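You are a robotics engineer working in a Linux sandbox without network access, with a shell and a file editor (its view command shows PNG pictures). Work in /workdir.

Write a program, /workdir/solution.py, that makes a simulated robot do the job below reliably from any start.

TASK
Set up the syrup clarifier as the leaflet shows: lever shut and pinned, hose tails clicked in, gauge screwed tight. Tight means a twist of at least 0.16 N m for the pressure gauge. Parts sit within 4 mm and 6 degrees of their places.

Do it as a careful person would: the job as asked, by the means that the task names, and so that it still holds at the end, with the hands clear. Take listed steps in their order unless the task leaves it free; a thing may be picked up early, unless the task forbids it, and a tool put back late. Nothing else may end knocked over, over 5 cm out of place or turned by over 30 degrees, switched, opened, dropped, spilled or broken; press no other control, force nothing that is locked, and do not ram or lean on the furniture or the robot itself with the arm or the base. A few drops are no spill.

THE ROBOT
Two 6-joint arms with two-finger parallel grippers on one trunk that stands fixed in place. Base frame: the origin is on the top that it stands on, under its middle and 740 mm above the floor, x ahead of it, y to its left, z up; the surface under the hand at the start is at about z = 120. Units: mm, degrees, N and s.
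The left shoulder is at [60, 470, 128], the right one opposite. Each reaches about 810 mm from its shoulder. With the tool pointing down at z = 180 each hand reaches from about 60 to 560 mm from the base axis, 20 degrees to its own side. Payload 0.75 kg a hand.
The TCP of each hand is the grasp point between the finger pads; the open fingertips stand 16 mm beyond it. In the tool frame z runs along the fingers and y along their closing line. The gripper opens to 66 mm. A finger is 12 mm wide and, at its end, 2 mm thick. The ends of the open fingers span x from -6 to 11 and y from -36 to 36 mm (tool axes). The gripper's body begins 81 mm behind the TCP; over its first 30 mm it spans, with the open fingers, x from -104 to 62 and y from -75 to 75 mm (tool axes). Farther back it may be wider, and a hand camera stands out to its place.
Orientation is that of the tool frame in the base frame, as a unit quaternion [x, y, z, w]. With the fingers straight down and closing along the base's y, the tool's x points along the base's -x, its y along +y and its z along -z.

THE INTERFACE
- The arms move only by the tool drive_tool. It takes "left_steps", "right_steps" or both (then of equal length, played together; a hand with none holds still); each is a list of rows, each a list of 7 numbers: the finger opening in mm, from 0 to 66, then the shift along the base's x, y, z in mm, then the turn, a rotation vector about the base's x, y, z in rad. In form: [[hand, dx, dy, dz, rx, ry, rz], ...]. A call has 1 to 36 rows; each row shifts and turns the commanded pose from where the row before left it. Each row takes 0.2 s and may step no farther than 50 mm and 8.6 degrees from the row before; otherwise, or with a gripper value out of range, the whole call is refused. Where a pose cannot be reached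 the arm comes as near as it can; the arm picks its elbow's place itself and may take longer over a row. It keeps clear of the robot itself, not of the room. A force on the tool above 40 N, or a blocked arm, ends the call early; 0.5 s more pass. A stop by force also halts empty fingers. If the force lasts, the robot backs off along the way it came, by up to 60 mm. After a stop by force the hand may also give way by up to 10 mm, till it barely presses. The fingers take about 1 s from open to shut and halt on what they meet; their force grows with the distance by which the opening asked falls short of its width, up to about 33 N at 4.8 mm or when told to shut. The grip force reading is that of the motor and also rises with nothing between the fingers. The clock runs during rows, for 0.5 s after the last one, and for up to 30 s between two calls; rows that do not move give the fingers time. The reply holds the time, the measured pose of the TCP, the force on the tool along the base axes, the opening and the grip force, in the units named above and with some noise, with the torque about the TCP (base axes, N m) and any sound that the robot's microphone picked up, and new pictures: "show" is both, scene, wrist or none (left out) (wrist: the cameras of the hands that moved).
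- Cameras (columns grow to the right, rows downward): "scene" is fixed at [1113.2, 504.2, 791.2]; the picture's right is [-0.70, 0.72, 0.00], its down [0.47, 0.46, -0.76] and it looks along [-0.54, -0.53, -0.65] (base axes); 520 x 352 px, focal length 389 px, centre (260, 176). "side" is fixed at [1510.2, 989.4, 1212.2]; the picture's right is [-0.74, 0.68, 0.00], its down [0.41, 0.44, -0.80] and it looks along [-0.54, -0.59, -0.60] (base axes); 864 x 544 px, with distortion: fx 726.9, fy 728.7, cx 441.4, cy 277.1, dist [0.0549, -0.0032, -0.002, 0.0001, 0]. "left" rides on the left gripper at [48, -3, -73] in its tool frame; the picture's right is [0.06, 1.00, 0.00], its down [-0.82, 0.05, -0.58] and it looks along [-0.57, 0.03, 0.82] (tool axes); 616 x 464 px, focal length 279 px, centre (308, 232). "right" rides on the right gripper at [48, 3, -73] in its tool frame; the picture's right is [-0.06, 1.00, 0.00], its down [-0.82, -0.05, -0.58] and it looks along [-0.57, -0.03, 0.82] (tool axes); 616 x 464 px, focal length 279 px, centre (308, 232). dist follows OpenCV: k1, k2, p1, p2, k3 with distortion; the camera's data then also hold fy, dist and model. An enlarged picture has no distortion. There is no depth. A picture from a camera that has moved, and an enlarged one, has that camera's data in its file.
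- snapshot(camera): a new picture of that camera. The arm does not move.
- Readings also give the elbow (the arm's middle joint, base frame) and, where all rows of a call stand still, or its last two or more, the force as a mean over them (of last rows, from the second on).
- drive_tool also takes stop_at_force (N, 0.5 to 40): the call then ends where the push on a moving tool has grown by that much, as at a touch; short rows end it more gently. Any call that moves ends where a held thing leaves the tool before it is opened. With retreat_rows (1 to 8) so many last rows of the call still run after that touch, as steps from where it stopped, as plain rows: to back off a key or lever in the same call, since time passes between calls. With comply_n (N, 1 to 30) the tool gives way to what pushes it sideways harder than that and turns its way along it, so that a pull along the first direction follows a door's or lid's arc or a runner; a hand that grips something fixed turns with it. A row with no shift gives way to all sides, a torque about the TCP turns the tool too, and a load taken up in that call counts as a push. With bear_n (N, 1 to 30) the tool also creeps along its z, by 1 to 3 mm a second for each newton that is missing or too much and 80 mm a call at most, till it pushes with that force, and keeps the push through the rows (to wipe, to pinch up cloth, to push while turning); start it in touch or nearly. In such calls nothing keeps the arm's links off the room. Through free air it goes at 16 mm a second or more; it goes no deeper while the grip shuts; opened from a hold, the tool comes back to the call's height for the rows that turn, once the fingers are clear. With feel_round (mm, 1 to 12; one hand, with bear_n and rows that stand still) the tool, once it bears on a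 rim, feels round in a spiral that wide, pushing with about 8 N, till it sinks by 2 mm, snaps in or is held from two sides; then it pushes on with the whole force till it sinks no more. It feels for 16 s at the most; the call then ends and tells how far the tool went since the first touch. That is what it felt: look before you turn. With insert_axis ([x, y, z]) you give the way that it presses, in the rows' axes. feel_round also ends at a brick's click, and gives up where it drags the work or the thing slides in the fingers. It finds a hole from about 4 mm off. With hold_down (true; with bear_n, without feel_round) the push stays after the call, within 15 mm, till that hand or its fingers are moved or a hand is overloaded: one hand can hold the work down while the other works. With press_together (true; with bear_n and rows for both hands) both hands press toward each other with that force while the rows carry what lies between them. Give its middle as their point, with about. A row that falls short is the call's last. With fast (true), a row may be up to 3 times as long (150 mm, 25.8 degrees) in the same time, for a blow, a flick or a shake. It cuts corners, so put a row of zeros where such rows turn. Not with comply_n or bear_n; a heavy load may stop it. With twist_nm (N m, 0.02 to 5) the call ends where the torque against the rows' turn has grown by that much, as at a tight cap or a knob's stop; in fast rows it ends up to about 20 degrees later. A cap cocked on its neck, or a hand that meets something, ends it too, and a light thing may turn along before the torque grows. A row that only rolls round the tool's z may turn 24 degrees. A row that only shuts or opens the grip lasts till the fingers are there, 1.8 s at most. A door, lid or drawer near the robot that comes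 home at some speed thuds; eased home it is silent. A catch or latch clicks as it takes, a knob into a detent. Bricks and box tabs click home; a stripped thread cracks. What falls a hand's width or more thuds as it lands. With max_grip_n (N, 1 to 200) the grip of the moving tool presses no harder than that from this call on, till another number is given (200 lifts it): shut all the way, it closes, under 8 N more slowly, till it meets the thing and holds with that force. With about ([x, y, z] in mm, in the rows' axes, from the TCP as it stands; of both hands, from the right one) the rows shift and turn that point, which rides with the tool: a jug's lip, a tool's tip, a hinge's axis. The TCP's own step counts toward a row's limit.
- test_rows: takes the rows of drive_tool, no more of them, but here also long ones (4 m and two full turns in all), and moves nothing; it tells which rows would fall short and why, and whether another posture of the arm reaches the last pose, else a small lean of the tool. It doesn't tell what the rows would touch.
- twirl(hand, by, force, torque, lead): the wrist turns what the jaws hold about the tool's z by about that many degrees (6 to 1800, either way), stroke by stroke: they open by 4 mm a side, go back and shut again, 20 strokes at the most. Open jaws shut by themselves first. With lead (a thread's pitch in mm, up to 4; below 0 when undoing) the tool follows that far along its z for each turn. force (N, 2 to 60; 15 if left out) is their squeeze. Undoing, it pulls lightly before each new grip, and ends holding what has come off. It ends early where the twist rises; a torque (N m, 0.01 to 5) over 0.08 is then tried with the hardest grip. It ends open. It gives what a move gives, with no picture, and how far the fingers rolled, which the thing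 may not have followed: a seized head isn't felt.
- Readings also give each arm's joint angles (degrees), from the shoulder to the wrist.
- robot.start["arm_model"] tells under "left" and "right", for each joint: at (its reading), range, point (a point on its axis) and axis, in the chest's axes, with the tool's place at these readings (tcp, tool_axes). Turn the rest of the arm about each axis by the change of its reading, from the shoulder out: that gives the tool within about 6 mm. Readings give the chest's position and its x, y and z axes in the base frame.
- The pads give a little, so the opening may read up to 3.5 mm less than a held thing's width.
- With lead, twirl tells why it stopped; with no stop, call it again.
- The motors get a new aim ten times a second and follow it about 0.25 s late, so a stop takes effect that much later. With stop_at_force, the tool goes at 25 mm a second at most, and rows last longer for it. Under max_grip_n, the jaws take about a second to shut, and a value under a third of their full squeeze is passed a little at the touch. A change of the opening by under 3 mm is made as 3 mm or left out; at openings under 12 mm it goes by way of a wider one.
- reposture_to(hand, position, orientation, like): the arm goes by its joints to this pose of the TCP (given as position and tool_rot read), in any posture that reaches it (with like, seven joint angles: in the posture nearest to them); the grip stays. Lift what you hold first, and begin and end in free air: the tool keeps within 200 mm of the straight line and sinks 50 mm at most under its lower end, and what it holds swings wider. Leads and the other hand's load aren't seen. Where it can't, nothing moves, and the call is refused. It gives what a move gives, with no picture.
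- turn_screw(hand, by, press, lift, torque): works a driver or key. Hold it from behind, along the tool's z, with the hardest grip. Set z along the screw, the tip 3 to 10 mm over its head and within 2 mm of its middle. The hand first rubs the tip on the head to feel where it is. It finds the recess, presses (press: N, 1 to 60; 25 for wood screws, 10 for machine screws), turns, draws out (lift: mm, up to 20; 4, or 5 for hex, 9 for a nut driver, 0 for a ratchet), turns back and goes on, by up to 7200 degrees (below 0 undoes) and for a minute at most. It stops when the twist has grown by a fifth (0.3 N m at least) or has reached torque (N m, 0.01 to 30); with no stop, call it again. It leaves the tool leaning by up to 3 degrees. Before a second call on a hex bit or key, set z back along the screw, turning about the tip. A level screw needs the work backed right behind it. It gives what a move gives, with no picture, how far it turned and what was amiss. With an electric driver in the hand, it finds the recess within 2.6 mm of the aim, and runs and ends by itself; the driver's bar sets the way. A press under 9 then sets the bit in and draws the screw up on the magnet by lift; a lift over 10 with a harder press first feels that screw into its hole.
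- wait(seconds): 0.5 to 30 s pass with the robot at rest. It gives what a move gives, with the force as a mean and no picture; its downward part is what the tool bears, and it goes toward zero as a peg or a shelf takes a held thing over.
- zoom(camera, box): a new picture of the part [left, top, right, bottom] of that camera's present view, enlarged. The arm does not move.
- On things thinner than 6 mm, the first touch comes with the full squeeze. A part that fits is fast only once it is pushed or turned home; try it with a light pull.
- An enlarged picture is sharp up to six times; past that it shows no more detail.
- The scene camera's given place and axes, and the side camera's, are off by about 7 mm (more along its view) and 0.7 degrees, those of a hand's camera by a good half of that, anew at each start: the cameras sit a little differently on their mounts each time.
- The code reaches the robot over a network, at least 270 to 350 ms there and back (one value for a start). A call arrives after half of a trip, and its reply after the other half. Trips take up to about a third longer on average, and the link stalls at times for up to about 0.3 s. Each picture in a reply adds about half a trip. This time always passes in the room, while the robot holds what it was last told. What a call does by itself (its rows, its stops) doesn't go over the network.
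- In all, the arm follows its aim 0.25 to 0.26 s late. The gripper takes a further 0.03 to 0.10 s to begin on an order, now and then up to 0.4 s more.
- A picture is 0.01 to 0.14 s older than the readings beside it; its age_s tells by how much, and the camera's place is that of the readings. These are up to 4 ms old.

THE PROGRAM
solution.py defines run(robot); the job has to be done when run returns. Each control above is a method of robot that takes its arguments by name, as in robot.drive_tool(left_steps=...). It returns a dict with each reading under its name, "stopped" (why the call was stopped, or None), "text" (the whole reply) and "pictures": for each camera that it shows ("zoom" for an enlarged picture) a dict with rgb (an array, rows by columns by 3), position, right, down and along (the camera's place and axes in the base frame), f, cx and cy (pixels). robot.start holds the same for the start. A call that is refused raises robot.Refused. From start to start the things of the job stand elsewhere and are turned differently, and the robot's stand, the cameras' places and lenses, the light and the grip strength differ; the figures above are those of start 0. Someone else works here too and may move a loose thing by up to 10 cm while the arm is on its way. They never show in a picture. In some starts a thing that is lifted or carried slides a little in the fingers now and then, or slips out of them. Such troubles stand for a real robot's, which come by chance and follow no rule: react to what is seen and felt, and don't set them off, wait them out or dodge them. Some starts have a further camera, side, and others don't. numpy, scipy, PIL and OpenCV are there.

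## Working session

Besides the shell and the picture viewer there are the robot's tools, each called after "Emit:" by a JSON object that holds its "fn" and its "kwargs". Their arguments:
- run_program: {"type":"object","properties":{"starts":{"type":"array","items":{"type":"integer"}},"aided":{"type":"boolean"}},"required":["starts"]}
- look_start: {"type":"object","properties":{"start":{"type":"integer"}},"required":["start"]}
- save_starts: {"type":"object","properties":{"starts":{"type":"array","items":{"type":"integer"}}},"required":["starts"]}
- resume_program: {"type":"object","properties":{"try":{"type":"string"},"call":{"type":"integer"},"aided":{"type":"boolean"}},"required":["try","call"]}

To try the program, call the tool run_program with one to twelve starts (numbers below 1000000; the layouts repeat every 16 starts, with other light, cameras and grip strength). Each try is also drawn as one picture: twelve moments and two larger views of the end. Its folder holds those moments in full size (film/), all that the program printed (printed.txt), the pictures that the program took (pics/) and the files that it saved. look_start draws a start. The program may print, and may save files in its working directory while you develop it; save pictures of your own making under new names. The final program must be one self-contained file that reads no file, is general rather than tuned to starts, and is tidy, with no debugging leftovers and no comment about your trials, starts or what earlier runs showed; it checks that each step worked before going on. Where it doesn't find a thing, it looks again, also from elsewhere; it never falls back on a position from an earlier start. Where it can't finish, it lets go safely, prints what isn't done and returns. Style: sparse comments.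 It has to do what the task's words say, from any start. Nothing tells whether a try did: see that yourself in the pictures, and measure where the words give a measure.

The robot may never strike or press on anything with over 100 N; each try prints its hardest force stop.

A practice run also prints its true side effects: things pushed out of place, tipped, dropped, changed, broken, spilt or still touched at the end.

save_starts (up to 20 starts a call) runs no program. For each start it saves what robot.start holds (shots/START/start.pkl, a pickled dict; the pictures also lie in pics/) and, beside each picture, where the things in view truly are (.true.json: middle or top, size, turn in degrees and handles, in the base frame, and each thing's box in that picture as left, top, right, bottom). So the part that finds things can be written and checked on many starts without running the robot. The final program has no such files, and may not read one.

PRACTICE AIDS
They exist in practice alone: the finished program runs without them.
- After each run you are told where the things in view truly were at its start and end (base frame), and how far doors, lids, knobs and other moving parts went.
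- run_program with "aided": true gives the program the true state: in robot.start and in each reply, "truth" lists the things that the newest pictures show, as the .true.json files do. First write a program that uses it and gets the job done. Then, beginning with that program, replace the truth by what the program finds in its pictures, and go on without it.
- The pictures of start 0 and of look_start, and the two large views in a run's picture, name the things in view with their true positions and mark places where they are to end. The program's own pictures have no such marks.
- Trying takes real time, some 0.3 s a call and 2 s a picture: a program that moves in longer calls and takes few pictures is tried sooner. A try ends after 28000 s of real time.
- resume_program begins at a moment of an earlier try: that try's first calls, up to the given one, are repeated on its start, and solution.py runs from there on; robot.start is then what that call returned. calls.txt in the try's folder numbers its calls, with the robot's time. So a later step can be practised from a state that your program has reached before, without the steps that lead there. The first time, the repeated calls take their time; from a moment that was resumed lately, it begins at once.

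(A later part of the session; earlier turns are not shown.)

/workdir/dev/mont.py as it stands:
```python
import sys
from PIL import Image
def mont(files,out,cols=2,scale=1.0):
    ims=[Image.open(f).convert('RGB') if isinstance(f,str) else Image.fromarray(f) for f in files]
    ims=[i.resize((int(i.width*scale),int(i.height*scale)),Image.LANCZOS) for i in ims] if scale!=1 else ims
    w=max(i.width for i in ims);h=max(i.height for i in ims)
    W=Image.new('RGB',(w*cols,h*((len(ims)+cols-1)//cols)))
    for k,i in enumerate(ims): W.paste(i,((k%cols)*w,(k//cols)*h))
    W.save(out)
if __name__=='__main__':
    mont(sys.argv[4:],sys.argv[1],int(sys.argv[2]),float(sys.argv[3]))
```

View /workdir/pics/m.png

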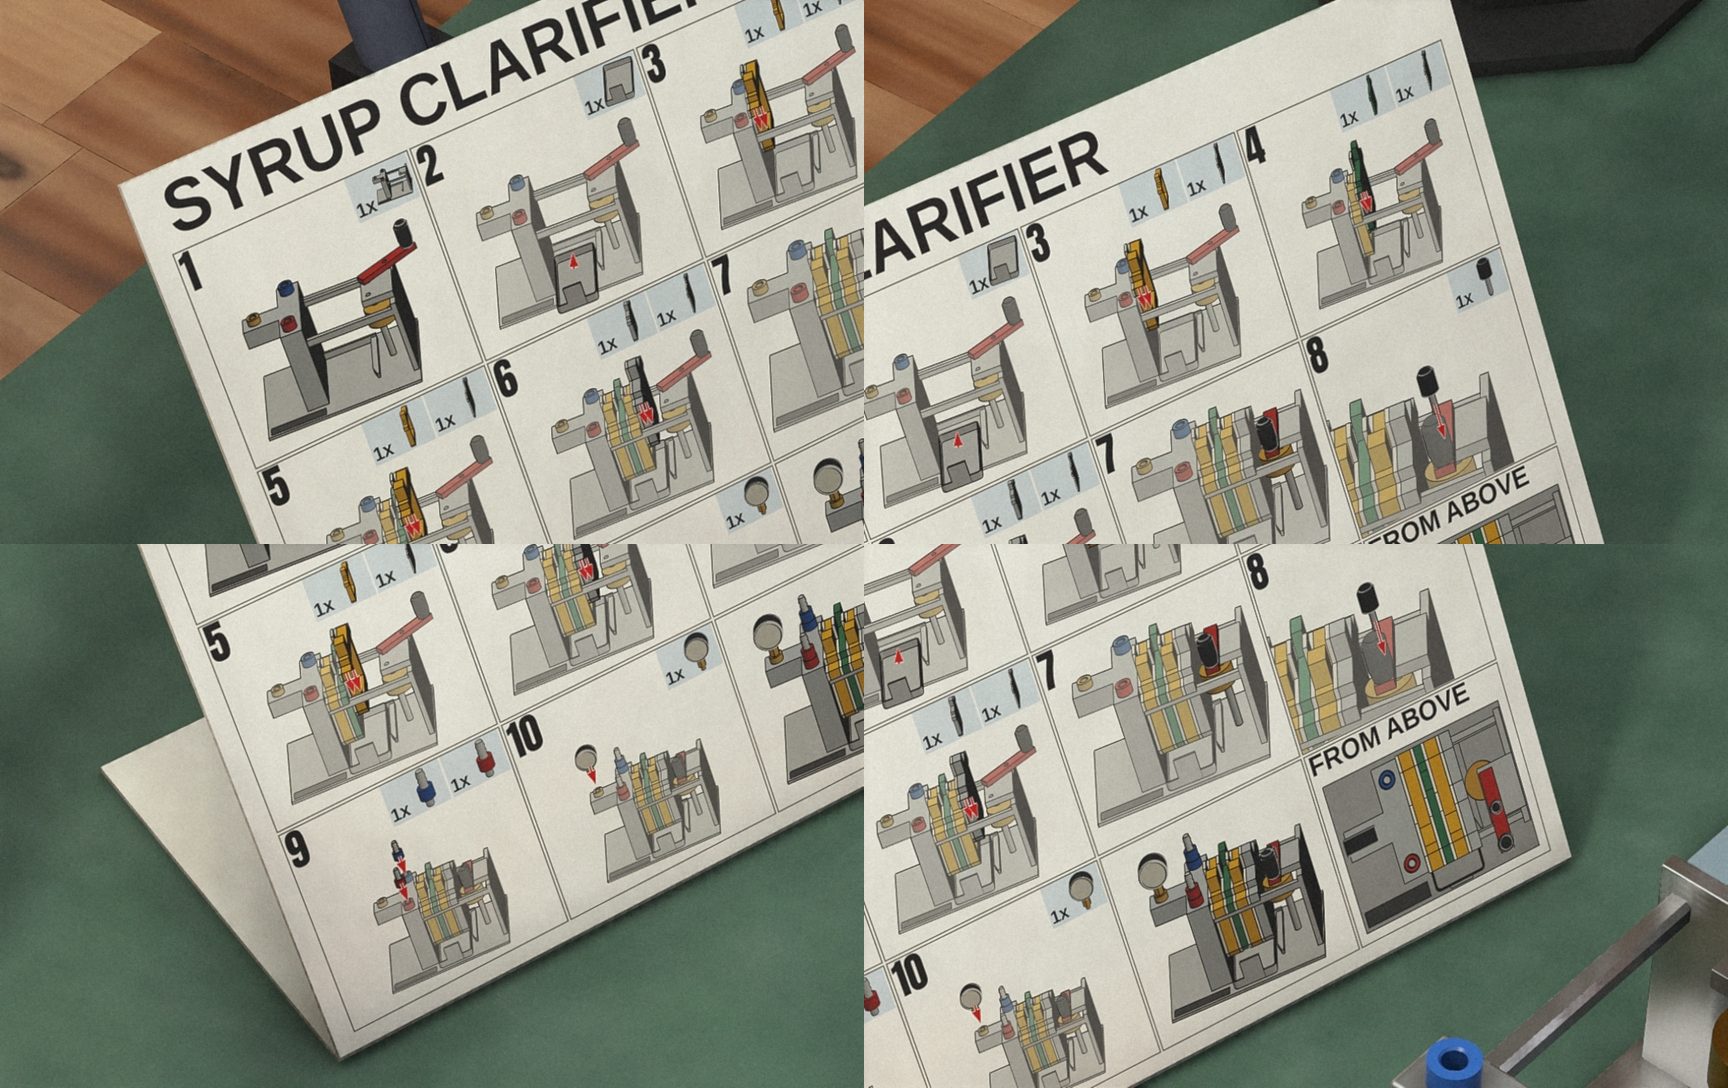

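View /workdir/pics/m2.png

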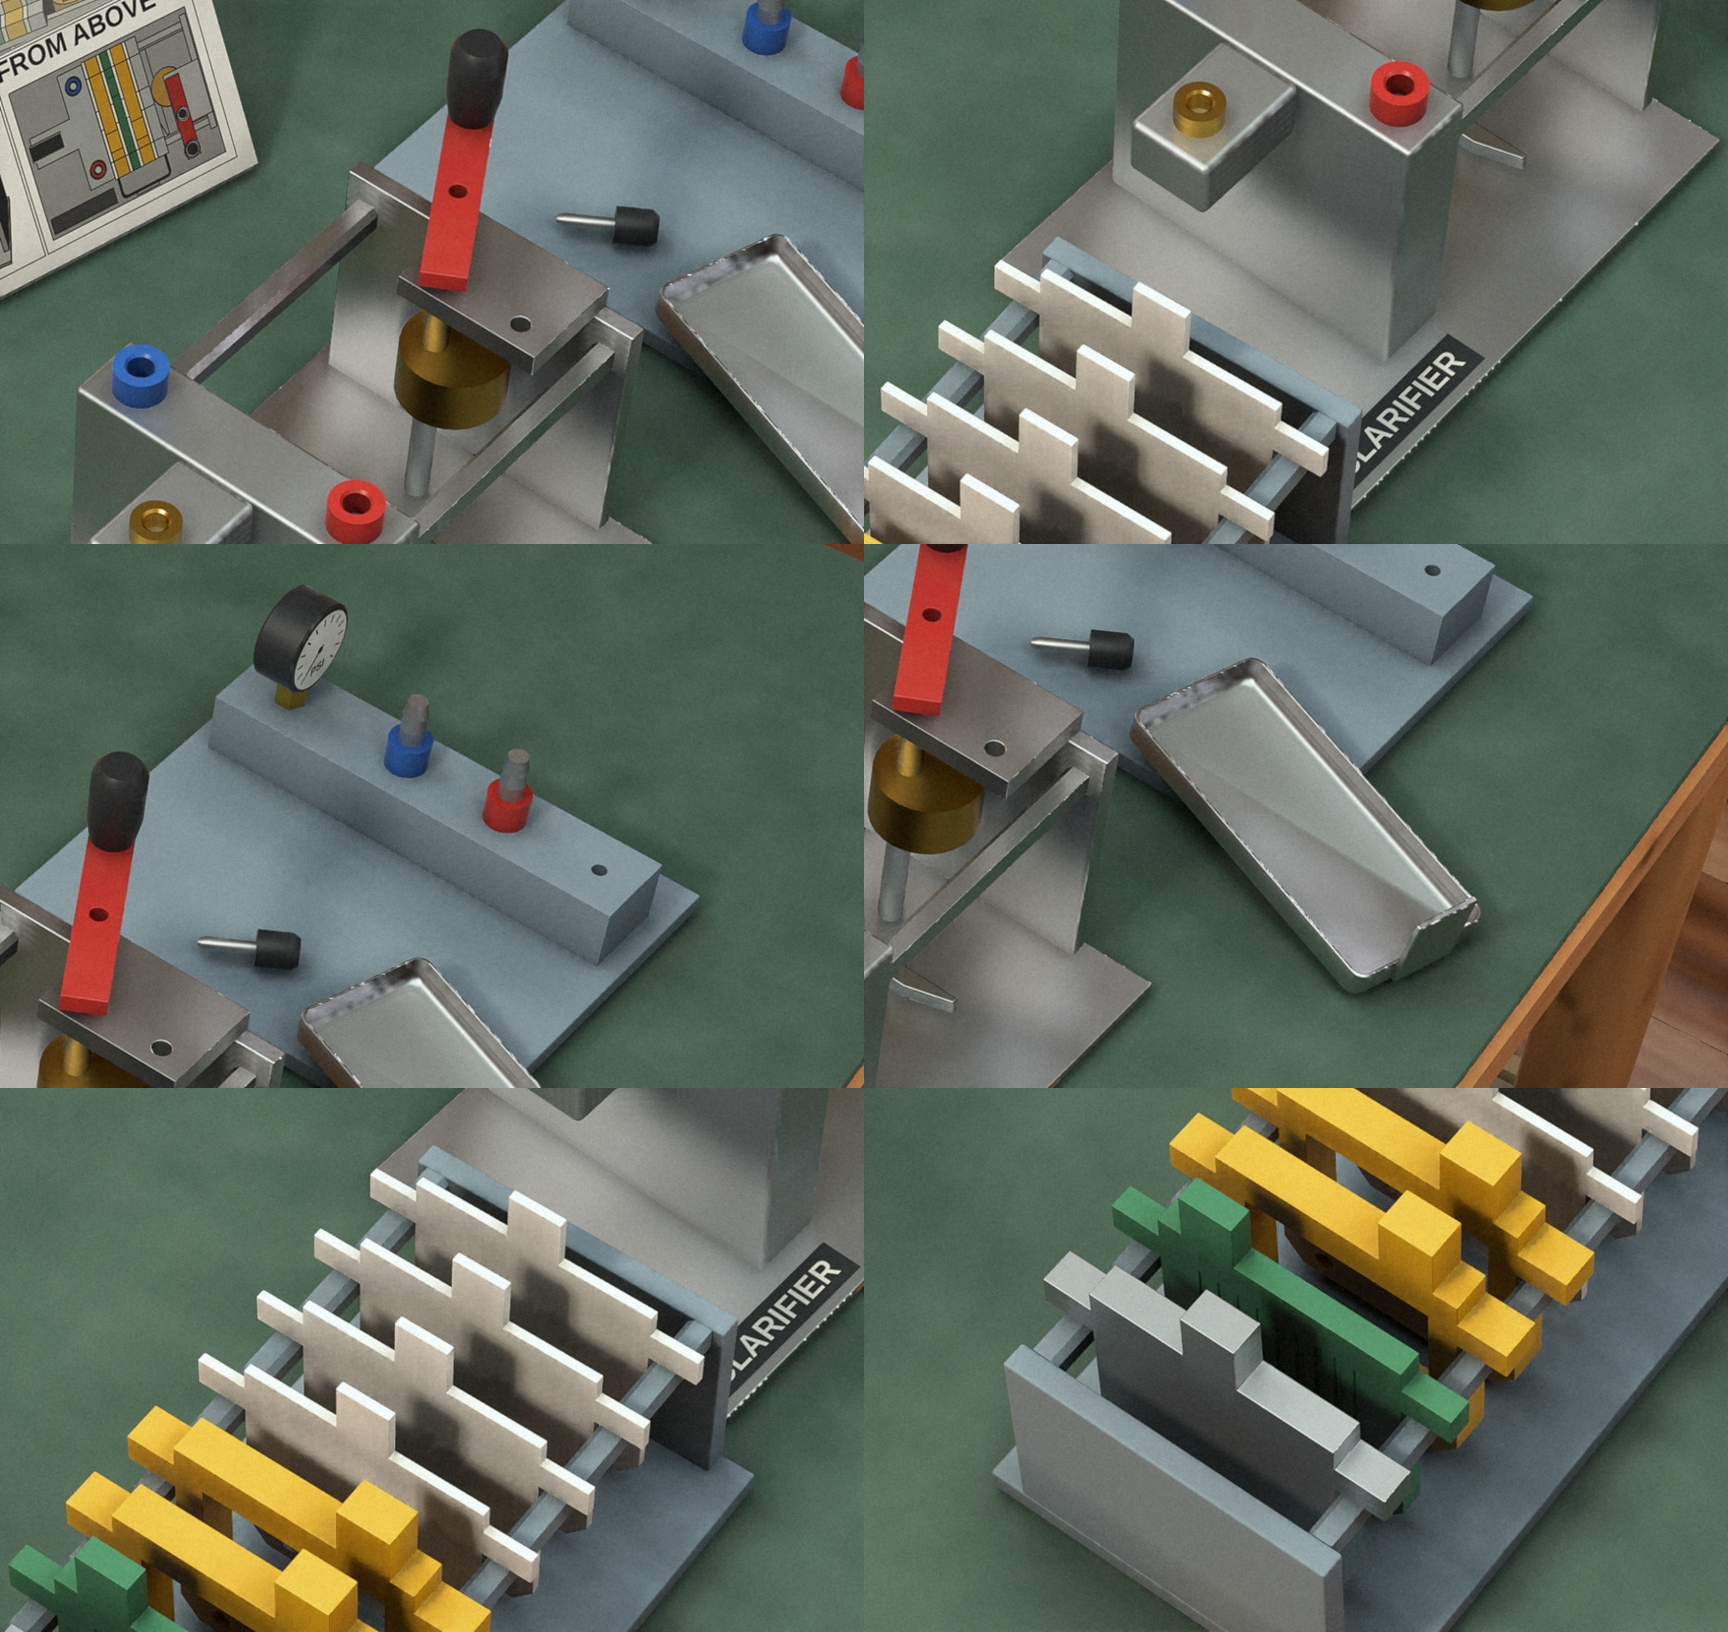

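```bash
cd /workdir; cat > dev/kin.py <<'EOF'
import numpy as np
from scipy.spatial.transform import Rotation as Rot
def Rz(d): return Rot.from_euler('z',d,degrees=True).as_matrix()
def Ry(d): return Rot.from_euler('y',d,degrees=True).as_matrix()
def Rx(d): return Rot.from_euler('x',d,degrees=True).as_matrix()
DOWN=np.diag([-1.,1,-1])
SH={'left':np.array([60,470,128.]),'right':np.array([60,-470,128.])}
L1=np.hypot(300,60); OFF=np.degrees(np.arctan2(60,300)); L2=300.; L3=200.
def fk(h,q):
    q=list(q)
    if len(q)==7: q.pop(2)
    s=-1 if h=='left' else 1
    R=Rz(s*q[0])@Ry(q[1]); e=SH[h]+R@[60,0,300]
    R=R@Ry(q[2]); w=e+R@[0,0,300]
    R=R@Rz(s*q[3])@Ry(q[4])@Rz(s*q[5])
    return w+R@[0,0,L3],R,e,w
def ik(h,p,R,flip=False):
    s=-1 if h=='left' else 1
    w=np.array(p)-R[:,2]*L3-SH[h]
    az=np.degrees(np.arctan2(w[1],w[0])); r=np.hypot(w[0],w[1]); d=np.linalg.norm(w)
    c=(d*d-L1*L1-L2*L2)/(2*L1*L2)
    b=np.arccos(np.clip(c,-1,1))
    q1=np.degrees(np.arctan2(r,w[2])-np.arctan2(L2*np.sin(b),L1+L2*np.cos(b)))-OFF
    q2=np.degrees(b)+OFF
    M=(Rz(az)@Ry(q1+q2)).T@R
    a,bb,cc=Rot.from_matrix(M).as_euler('ZYZ',degrees=True)
    if flip: a,bb,cc=(a+360)%360-180,-bb,(cc+360)%360-180
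    return np.array([s*az,q1,q2,s*a,bb,s*cc]),d
if __name__=='__main__':
    import pickle
    for st in (0,3,5):
        d=pickle.load(open(f'shots/{st}/start.pkl','rb'))
        for h in SH:
            p,R,e,w=fk(h,d[h+'_joint angles'])
            Rm=Rot.from_quat(d[h+'_tool_rot']).as_matrix()
            print(p.round(1),d[h+'_position'],np.degrees(Rot.from_matrix(R@Rm.T).as_rotvec()).round(2),e.round(1),d[h+'_elbow'],ik(h,d[h+'_position'],Rm)[0].round(1),d[h+'_joint angles'])
    print(fk('left',[32.8, 32.6, 0.0, 21.8, 1.4, 126.4, -70.0])[0],[438.7,221.7,323.7])
EOF
python3 dev/kin.py
```

```text
[327.7 132.3 266.3] [327.4, 132.5, 266.3] [-0.06  0.04  0.03] [147.8 359.3 399.3] [147.0, 359.0, 398.8] [ 5.160e+01  1.610e+01  6.100e+01 -1.000e-01  1.037e+02  5.140e+01] [51.6, 16.2, 0.0, 60.9, 0.0, 103.7, 51.4]
[ 328.9 -716.   254.8] [328.8, -715.8, 255.6] [ 0.09 -0.01  0.12] [ 112.8 -518.2  425.5] [112.9, -518.0, 426.1] [-42.3   2.1  82.1  -0.2  97.3 -42.1] [-42.4, 2.2, 0.0, 82.2, -0.1, 97.2, -42.3]
[364.7 669.8 255.9] [364.3, 669.4, 255.8] [ 0.01  0.02 -0.12] [119.8 509.1 425.5] [120.0, 509.1, 426.1] [-33.2   2.1  82.2  -0.1  97.3 -33. ] [-33.2, 2.2, 0.0, 82.0, -0.1, 97.4, -33.1]
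[ 279.5 -760.8  257.8] [279.4, -760.2, 258.1] [ 0.03 -0.04  0.02] [ 103.4 -527.4  425.4] [103.0, -527.0, 425.0] [-52.8   2.2  81.6  -0.1  97.9 -52.6] [-52.9, 2.3, 0.0, 81.5, -0.1, 97.9, -52.7]
[260.4 125.7 295. ] [260.0, 125.9, 295.2] [0.09 0.11 0.03] [116.9 372.2 412.2] [117.1, 372.9, 411.9] [ 5.990e+01  1.020e+01  6.380e+01 -1.000e-01  1.067e+02  5.960e+01] [59.8, 10.4, 0.0, 63.6, 0.0, 106.9, 59.6]
[ 333.1 -116.6  265. ] [332.6, -117.0, 265.6] [0.01 0.04 0.07] [ 157.8 -343.5  388.8] [157.0, -343.8, 388.9] [ 52.3  20.1  55.2  -0.  105.7  52.1] [52.3, 20.2, 0.0, 55.1, 0.0, 105.7, 52.0]
[438.88834946 221.14406099 323.10493083] [438.7, 221.7, 323.7]
```

```bash
cd /workdir; cat > dev/ex.py <<'EOF'
import numpy as np, pickle, time
from kin import *
np.set_printoptions(suppress=True,linewidth=200)
class A:
    def __init__(s,robot):
        s.r=robot; s.last=robot.start; s.w={h:66 for h in SH}; s.log=[]
        s.cmd={h:s.pose(h) for h in s.w}
    def pose(s,h):
        return np.array(s.last[h+'_position']),Rot.from_quat(s.last[h+'_tool_rot']).as_matrix()
    def upd(s,r):
        d=dict(s.last); d.update(r); s.last=d; return r
    def show(s,h,tag=''):
        p,R=s.pose(h); pc,Rc=s.cmd[h]
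        print(tag,h,'t',s.last['t'],p,'err',(p-pc).round(1),np.degrees(Rot.from_matrix(R@Rc.T).as_rotvec()).round(1),'F',s.last[h+'_ft_force'],s.last[h+'_moment'],'w',s.last[h+'_width'],s.last[h+'_finger_force'],'q',s.last[h+'_joint angles'],s.last['stopped'])
    def path(s,h,poses,hold=0,**k):
        p0,R0=s.cmd[h]; rows=[]
        for p,R in poses:
            rows.append([s.w[h],*(p-p0),*Rot.from_matrix(R@R0.T).as_rotvec()]); p0,R0=p,R
        rows+=[[s.w[h],0,0,0,0,0,0]]*hold
        rows=[[float(x) for x in r] for r in rows]
        while rows:
            r=s.upd(s.r.drive_tool(**{h+'_steps':rows[:36]},**k)); rows=rows[36:]
            if r['stopped']: break
        s.cmd[h]=(p0,R0) if not r['stopped'] else s.pose(h); s.show(h)
        return r
    def go(s,h,p=None,R=None,w=None,step=35,ang=7,**k):
        p0,R0=s.cmd[h]
        p=p0 if p is None else np.array(p,float); R=R0 if R is None else R
        if w is not None: s.w[h]=w
        rv=Rot.from_matrix(R@R0.T).as_rotvec()
        n=max(1,int(np.ceil(max(np.linalg.norm(p-p0)/step,np.degrees(np.linalg.norm(rv))/ang))))
        return s.path(h,[(p0+(p-p0)*i/n,Rot.from_rotvec(rv*i/n).as_matrix()@R0) for i in range(1,n+1)],**k)
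    def jgo(s,h,p,R,w=None,**k):
        if w is not None: s.w[h]=w
        q0=ik(h,*s.cmd[h])[0]; q1,d=ik(h,p,R)
        print('jgo',np.round(p),q1.round(),round(d))
        n=2
        while True:
            P=[fk(h,q0+(q1-q0)*i/n)[:2] for i in range(n+1)]
            if all(np.linalg.norm(a[0]-b[0])<40 and np.degrees(Rot.from_matrix(a[1]@b[1].T).magnitude())<7.5 for a,b in zip(P,P[1:])): break
            n+=1
        return s.path(h,P[1:],**k)
    def snap(s,c): return s.r.snapshot(camera=c)['pictures'][c]
    def zoom(s,c,b): return s.r.zoom(camera=c,box=[float(x) for x in b])['pictures']['zoom']
    def zoomat(s,c,P,k,pic=None):
        pic=pic or s.snap(c); u=proj(pic,P); H,W=pic['rgb'].shape[:2]
        u=np.clip(u,[W/k/2,H/k/2],[W-W/k/2,H-H/k/2])
        return s.zoom(c,[u[0]-W/k/2,u[1]-H/k/2,u[0]+W/k/2,u[1]+H/k/2])
def proj(pic,P):
    d=np.array(P,float)-pic['position']
    z=d@pic['along']
    return np.stack([pic['cx']+pic['f']*(d@pic['right'])/z,pic['cy']+pic['f']*(d@pic['down'])/z],-1)
def tool(az,tilt,roll=0):
    "tool z leaning by tilt toward azimuth az; roll 0 = camera on the near/lower side"
    return Rz(az)@Ry(-tilt)@DOWN@Rz(roll)
def azi(h,p): return np.degrees(np.arctan2(p[1]-SH[h][1],p[0]-SH[h][0]))
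EOF
cat > solution.py <<'EOF'
import sys; sys.path.insert(0,'/workdir/dev')
from ex import *
def run(robot):
    a=A(robot)
    h='left'
    a.go(h,[400,200,300],tool(-40,20))
    a.jgo(h,[480,120,250],tool(-40,40,-120))
    pic=a.snap(h)
    a.jgo(h,[420,60,240],tool(-50,20,-150))
    pic=a.snap(h)
    a.jgo(h,[420,0,240],tool(-50,30,-150))
    pic=a.snap(h)
    a.jgo(h,[520,20,240],tool(-45,45,-170))
    pic=a.snap(h)
    a.snap('side')
EOF
python3 -c "
import sys; sys.path.insert(0,'dev')
from ex import *
for p,R in (([400,200,300],tool(-40,20)),([480,120,250],tool(-40,40,-120)),([420,60,240],tool(-50,20,-150)),([420,0,240],tool(-50,30,-150)),([520,20,240],tool(-45,45,-170))):
    print(ik('left',p,R), R@[-.57,.03,.82])
"
```

```text
(array([38.16458233,  2.38163375, 75.55637045,  0.63371228, 82.07192266, -1.81220882]), np.float64(513.1852424577651)) [ 0.64443818 -0.50158562 -0.57559647]
(array([ 39.74579684,  11.4260256 ,  79.90323029,   0.21759409,  48.67122668, 119.66157363]), np.float64(500.5981322456824)) [ 0.52894049  0.18097917 -0.82805102]
(array([ 48.53116122,  25.2318077 ,  54.37158834,   0.50945393,  80.40302727, 148.53477104]), np.float64(563.6629572333135)) [ 0.07146741  0.31779085 -0.94451119]
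(array([ 53.06727567,  28.64256661,  51.63209358,  -1.6339216 ,  69.76845695, 153.22214214]), np.float64(568.8172400155678)) [ 0.17882141  0.18985134 -0.96445807]
(array([ 44.19307054,  30.28649262,  55.00490176,   0.74798656,  49.71385515, 168.94572776]), np.float64(562.4254473236051)) [ 0.17582319 -0.07762695 -0.98043881]
```

```bash
cd /workdir; cat >> dev/ex.py <<'EOF'
CAM={'left':(np.array([48,-3,-73.]),np.array([[0.06,1,0],[-.82,.05,-.58],[-.57,.03,.82]])),
     'right':(np.array([48,3,-73.]),np.array([[-0.06,1,0],[-.82,-.05,-.58],[-.57,-.03,.82]]))}
def look(h,c,t):
    c=np.array(c,float); d=np.array(t)-c; d/=np.linalg.norm(d)
    C=Rot.from_matrix(CAM[h][1].T).as_matrix()
    best=None
    x=np.cross(d,[0.01,0,1]); x/=np.linalg.norm(x)
    for a in range(0,360,5):
        R=np.stack([x,np.cross(d,x),d],1)@Rz(a)@C.T
        p=c-R@CAM[h][0]
        q,dd=ik(h,p,R)
        low=min((p+R@v)[2] for v in ([0,36,16],[0,-36,16],[-104,75,-81],[-104,-75,-81],[62,75,-81],[62,-75,-81],[0,0,-200]))
        cost=max(0,dd-585)*10+max(0,abs(q[5])-165)*10+max(0,q[4]-115)*10+max(0,20-q[4])*5+abs(q[3])*.3+max(0,170-low)*5+max(0,q[1]-60)*10
        if best is None or cost<best[0]: best=cost,p,R,q,dd,low
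    print('look',best[0].round(),best[1].round(),best[3].round(),round(best[4]),round(best[5]))
    return best[1],best[2]
EOF
cat > solution.py <<'EOF'
import sys; sys.path.insert(0,'/workdir/dev')
from ex import *
def run(robot):
    a=A(robot)
    h='left'
    a.go(h,[400,200,300],tool(-40,20))
    a.jgo(h,*look(h,[430,130,300],[250,20,110]))
    pic=a.snap(h)
    a.snap('side')
EOF
python3 -c "
import sys; sys.path.insert(0,'dev')
from ex import *
look('left',[430,130,300],[250,20,110])
look('left',[400,100,300],[250,20,110])
"
```

```text
look 4.0 [376.  97. 240.] [  44.   29.   47.   14.  104. -108.] 577 221
look 2.0 [350.  73. 233.] [  51.   31.   44.    7.  106. -102.] 582 217
```

Emit:
{"fn": "run_program", "kwargs": {"starts": [0]}}

```text
start 0: the program ran to its end; ended at 7 s after 4 calls; force stops 0; side effects: none; picture: runs/005_start0/film.png
truly, at the start (base frame, mm): syrup clarifier middle [540.0, 5.0, 71.0], turned 90.0 degrees; filter pad middle [560.0, -176.0, 80.0], turned 90.0 degrees; hollow frame middle [560.0, -344.0, 80.0], turned 90.0 degrees; filter pad middle [560.0, -210.0, 80.0], turned 90.0 degrees; ribbed plate middle [560.0, -377.0, 80.0], turned 90.0 degrees; filter pad middle [560.0, -243.0, 80.0], turned 90.0 degrees; hollow frame middle [560.0, -310.0, 80.0], turned 90.0 degrees; filter pad middle [560.0, -277.0, 80.0], turned 90.0 degrees; end plate middle [560.0, -411.0, 80.0], turned 90.0 degrees; drip pan middle [501.0, 220.0, 31.0], turned 44.0 degrees; lock pin middle [622.0, 363.0, 19.0], turned -98.0 degrees; hose tail middle [602.0, 332.0, 53.0], turned 75.0 degrees; hose tail middle [553.0, 345.0, 53.0], turned 75.0 degrees; pressure gauge middle [495.0, 361.0, 65.0], turned 75.0 degrees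; lamp battery middle [320.0, -720.0, 141.0], turned 94.0 degrees; lamp battery middle [320.0, -800.0, 141.0], turned 97.0 degrees
truly, at the end (base frame, mm): syrup clarifier middle [540.0, 5.0, 71.0], turned 90.0 degrees; filter pad middle [560.0, -176.0, 80.0], turned 90.0 degrees; hollow frame middle [560.0, -344.0, 80.0], turned 90.0 degrees; filter pad middle [560.0, -210.0, 80.0], turned 90.0 degrees; ribbed plate middle [560.0, -377.0, 80.0], turned 90.0 degrees; filter pad middle [560.0, -243.0, 80.0], turned 90.0 degrees; hollow frame middle [560.0, -310.0, 80.0], turned 90.0 degrees; filter pad middle [560.0, -277.0, 80.0], turned 90.0 degrees; end plate middle [560.0, -411.0, 80.0], turned 90.0 degrees; drip pan middle [501.0, 220.0, 31.0], turned 44.0 degrees; lock pin middle [622.0, 363.0, 19.0], turned -98.0 degrees; hose tail middle [602.0, 332.0, 53.0], turned 75.0 degrees; hose tail middle [553.0, 345.0, 53.0], turned 75.0 degrees; pressure gauge middle [495.0, 361.0, 65.0], turned 75.0 degrees; lamp battery middle [320.0, -720.0, 141.0], turned 94.0 degrees; lamp battery middle [320.0, -800.0, 141.0], turned 97.0 degrees
 left t 2.1 [402.1 198.2 295.7] err [ 2.1 -1.8 -4.3] [ 0.2  1.4 -0.2] F [5.9, -2.6, 3.7] [0.09, 0.02, 0.03] w 66.1 0.1 q [37.8, 3.8, 0.0, 74.4, 1.5, 83.1, -2.3] None
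look 4.0 [376.  97. 240.] [  44.   29.   47.   14.  104. -108.] 577 221
jgo [376.  97. 240.] [  44.   29.   47.   14.  104. -108.] 577
 left t 6.3 [376.3  97.4 240.1] err [0.  0.8 0.4] [1.4 1.7 0.2] F [-2.5, 2.2, -0.6] [0.03, -0.05, 0.01] w 66.1 0.1 q [44.3, 31.3, 0.0, 43.2, 14.1, 107.7, -106.7] None
```

```bash
cd /workdir; python3 dev/mont.py pics/m.png 2 1 runs/005_start0/pics/003*.png runs/005_start0/pics/004*.png
```

```text
Traceback (most recent call last):
  File "/workdir/dev/mont.py", line 11, in <module>
    mont(sys.argv[4:],sys.argv[1],int(sys.argv[2]),float(sys.argv[3]))
    ~~~~^^^^^^^^^^^^^^^^^^^^^^^^^^^^^^^^^^^^^^^^^^^^^^^^^^^^^^^^^^^^^^
  File "/workdir/dev/mont.py", line 4, in mont
    ims=[Image.open(f).convert('RGB') if isinstance(f,str) else Image.fromarray(f) for f in files]
         ~~~~~~~~~~^^^
FileNotFoundError: [Errno 2] No such file or directory: 'runs/005_start0/pics/003*.png'
```

View /workdir/pics/m.png

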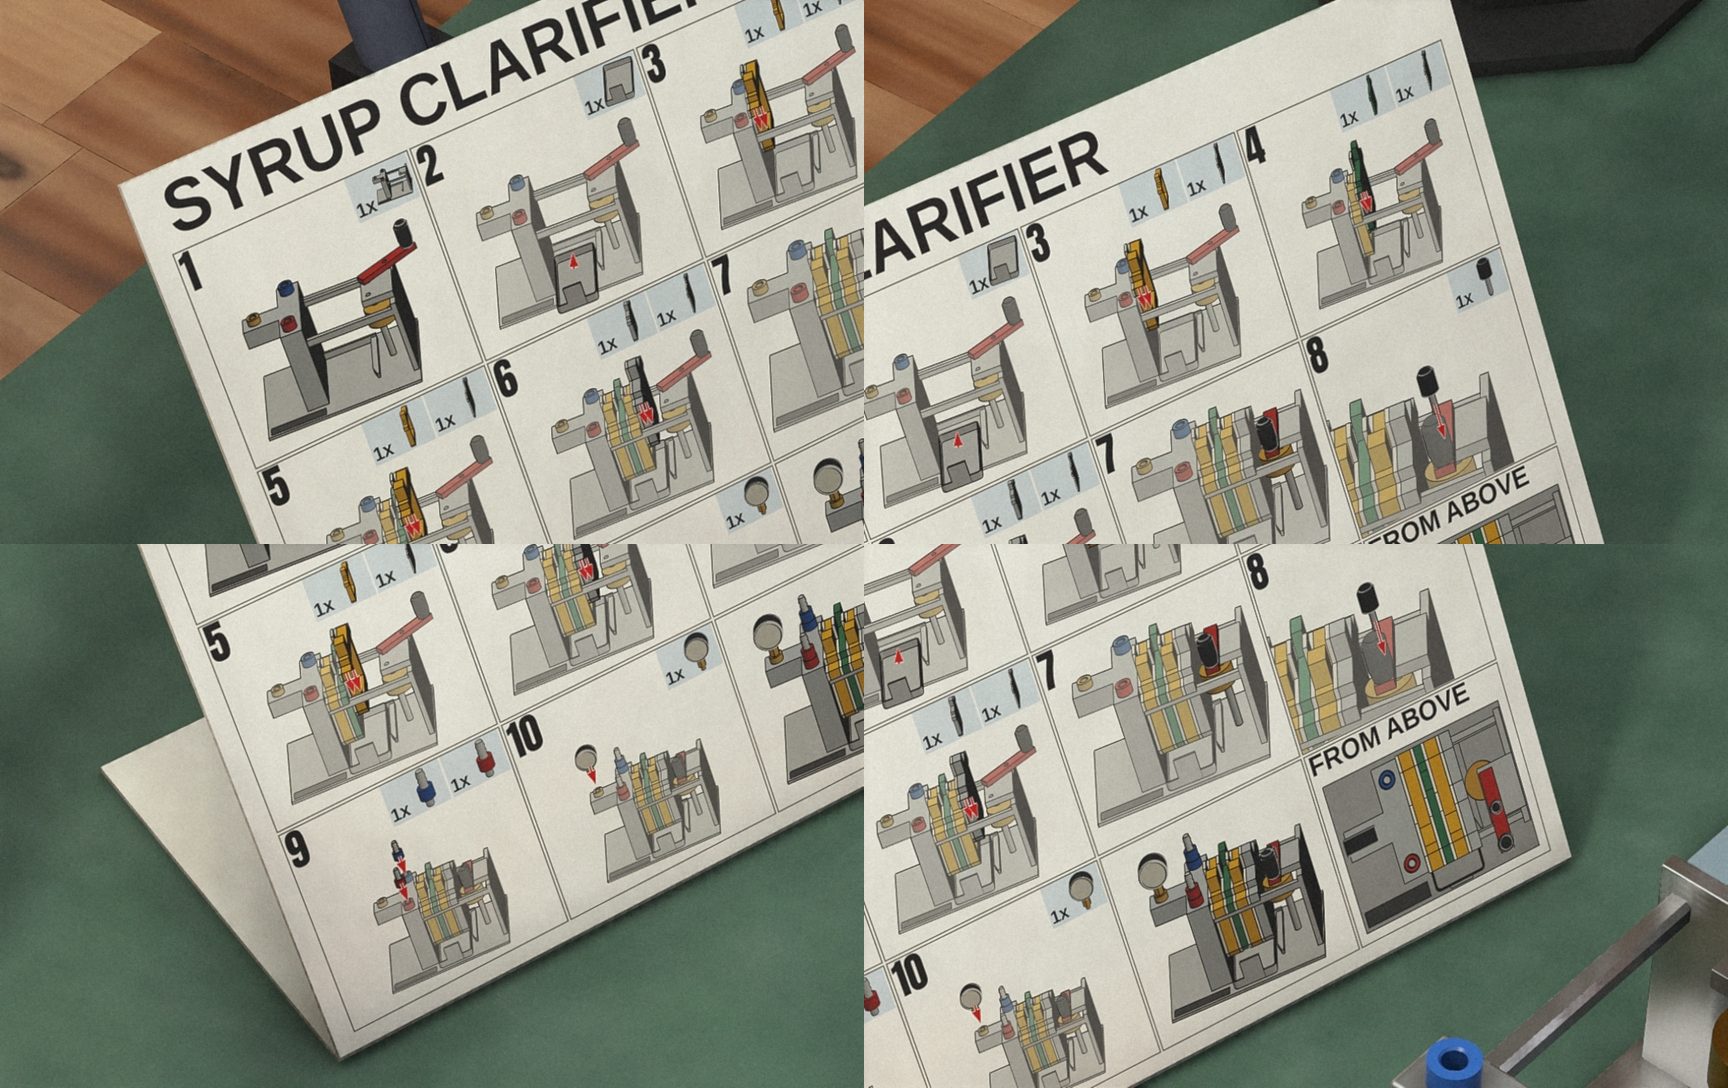

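```bash
cd /workdir; ls runs/005_start0/pics/; python3 dev/mont.py pics/m.png 2 1 runs/005_start0/pics/00[1-9]*.png
```

```text
000_left.json
000_left.png
000_right.json
000_right.png
000_scene.json
000_scene.png
000_side.json
000_side.png
004_left.json
004_left.png
005_side.json
005_side.png
```

View /workdir/pics/m.png

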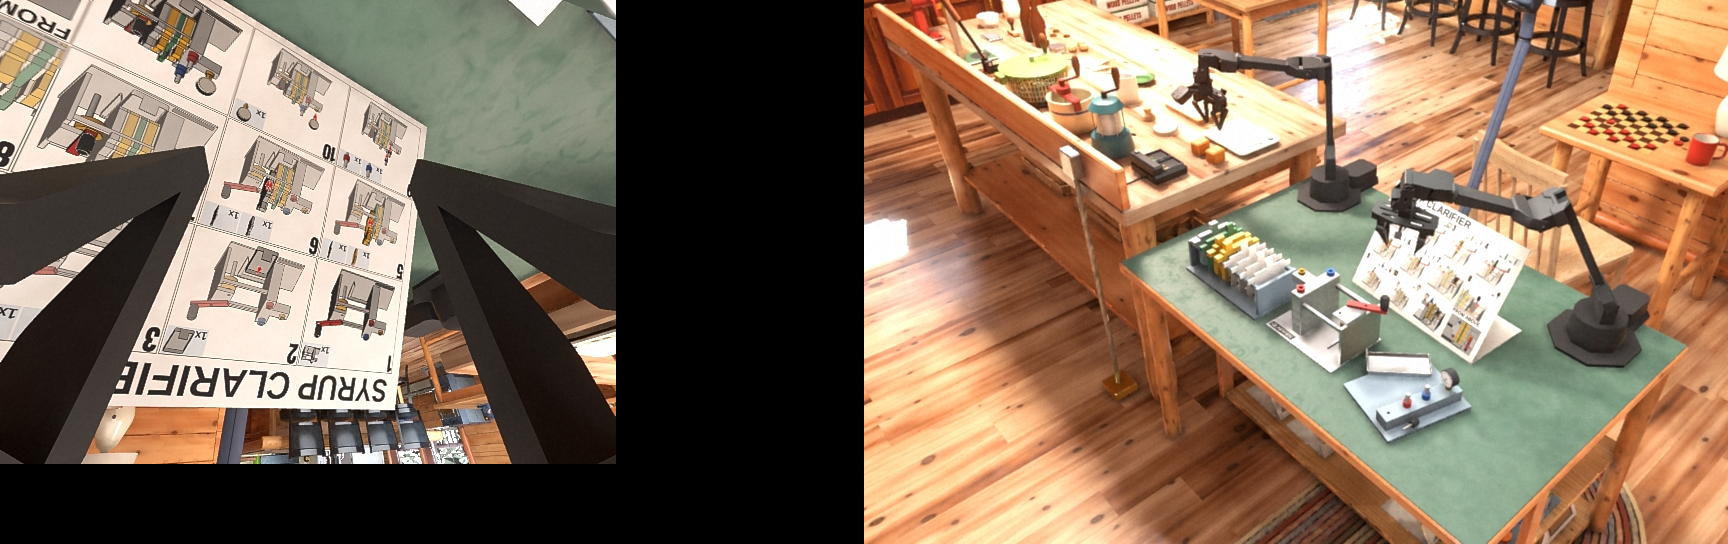

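```bash
cd /workdir; cat > solution.py <<'EOF'
import sys; sys.path.insert(0,'/workdir/dev')
from ex import *
def run(robot):
    a=A(robot)
    h='left'
    a.go(h,[400,200,300],tool(-40,20))
    a.jgo(h,*look(h,[430,130,300],[250,20,110]))
    def z(u,v,k=4): a.zoom(h,[u-308/k,v-232/k,u+308/k,v+232/k])
    z(255,285); z(275,178)
    a.jgo(h,*look(h,[430,230,290],[260,130,90]))
    a.snap(h)
    a.jgo(h,*look(h,[450,190,260],[270,150,40]))
    a.snap(h)
    for u in (230,385):
        for v in (60,175,290): z(u,v,3.5 if v>70 else 4)
EOF
```

```text
(no output)
```

Emit:
{"fn": "run_program", "kwargs": {"starts": [0]}}

```text
start 0: the program ran to its end; ended at 14 s after 14 calls; force stops 0; side effects: none; picture: runs/006_start0/film.png
truly, at the start (base frame, mm): syrup clarifier middle [540.0, 5.0, 71.0], turned 90.0 degrees; filter pad middle [560.0, -176.0, 80.0], turned 90.0 degrees; hollow frame middle [560.0, -344.0, 80.0], turned 90.0 degrees; filter pad middle [560.0, -210.0, 80.0], turned 90.0 degrees; ribbed plate middle [560.0, -377.0, 80.0], turned 90.0 degrees; filter pad middle [560.0, -243.0, 80.0], turned 90.0 degrees; hollow frame middle [560.0, -310.0, 80.0], turned 90.0 degrees; filter pad middle [560.0, -277.0, 80.0], turned 90.0 degrees; end plate middle [560.0, -411.0, 80.0], turned 90.0 degrees; drip pan middle [501.0, 220.0, 31.0], turned 44.0 degrees; lock pin middle [622.0, 363.0, 19.0], turned -98.0 degrees; hose tail middle [602.0, 332.0, 53.0], turned 75.0 degrees; hose tail middle [553.0, 345.0, 53.0], turned 75.0 degrees; pressure gauge middle [495.0, 361.0, 65.0], turned 75.0 degrees; lamp battery middle [320.0, -720.0, 141.0], turned 94.0 degrees; lamp battery middle [320.0, -800.0, 141.0], turned 97.0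 degrees
truly, at the end (base frame, mm): syrup clarifier middle [540.0, 5.0, 71.0], turned 90.0 degrees; filter pad middle [560.0, -176.0, 80.0], turned 90.0 degrees; hollow frame middle [560.0, -344.0, 80.0], turned 90.0 degrees; filter pad middle [560.0, -210.0, 80.0], turned 90.0 degrees; ribbed plate middle [560.0, -377.0, 80.0], turned 90.0 degrees; filter pad middle [560.0, -243.0, 80.0], turned 90.0 degrees; hollow frame middle [560.0, -310.0, 80.0], turned 90.0 degrees; filter pad middle [560.0, -277.0, 80.0], turned 90.0 degrees; end plate middle [560.0, -411.0, 80.0], turned 90.0 degrees; drip pan middle [501.0, 220.0, 31.0], turned 44.0 degrees; lock pin middle [622.0, 363.0, 19.0], turned -98.0 degrees; hose tail middle [602.0, 332.0, 53.0], turned 75.0 degrees; hose tail middle [553.0, 345.0, 53.0], turned 75.0 degrees; pressure gauge middle [495.0, 361.0, 65.0], turned 75.0 degrees; lamp battery middle [320.0, -720.0, 141.0], turned 94.0 degrees; lamp battery middle [320.0, -800.0, 141.0], turned 97.0 degrees
 left t 2.1 [402.2 198.  295.6] err [ 2.2 -2.  -4.4] [ 0.2  1.4 -0.1] F [5.9, -2.6, 3.7] [0.09, 0.03, 0.03] w 66.1 0.1 q [37.9, 3.8, 0.0, 74.4, 1.5, 83.0, -2.0] None
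look 4.0 [376.  97. 240.] [  44.   29.   47.   14.  104. -108.] 577 221
jgo [376.  97. 240.] [  44.   29.   47.   14.  104. -108.] 577
 left t 6.2 [376.5  98.2 239.9] err [0.2 1.6 0.2] [1.3 1.6 0.3] F [-5.3, 4.8, -2.8] [-0.04, -0.12, 0.03] w 66.1 0.1 q [44.1, 30.9, 0.0, 43.8, 14.1, 107.3, -106.7] None
look 2.0 [378. 200. 226.] [ 37.  22.  61.   6. 112. -98.] 551 202
jgo [378. 200. 226.] [ 37.  22.  61.   6. 112. -98.] 551
 left t 8.8 [380.8 197.8 219.1] err [ 2.5 -2.5 -6.9] [0.9 2.5 0. ] F [6.5, -4.5, 0.7] [-0.15, -0.06, 0.0] w 66.1 0.0 q [37.2, 25.3, 0.0, 58.1, 7.1, 113.9, -98.0] None
look 0.0 [397. 178. 191.] [  41.   23.   65.    1.  100. -122.] 540 172
jgo [397. 178. 191.] [  41.   23.   65.    1.  100. -122.] 540
 left t 10.9 [396.9 179.7 191.9] err [-0.2  1.3  0.5] [1.5 2.  0.4] F [2.6, -2.2, 2.1] [0.08, 0.19, 0.01] w 66.1 0.0 q [40.3, 25.0, 0.0, 62.4, 1.0, 102.9, -122.0] None
```

```bash
cd /workdir; d=$(ls -d runs/* | tail -1); python3 dev/mont.py pics/m.png 3 1 $(ls $d/pics/*.png | grep -v 000_)
```

```text
(no output)
```

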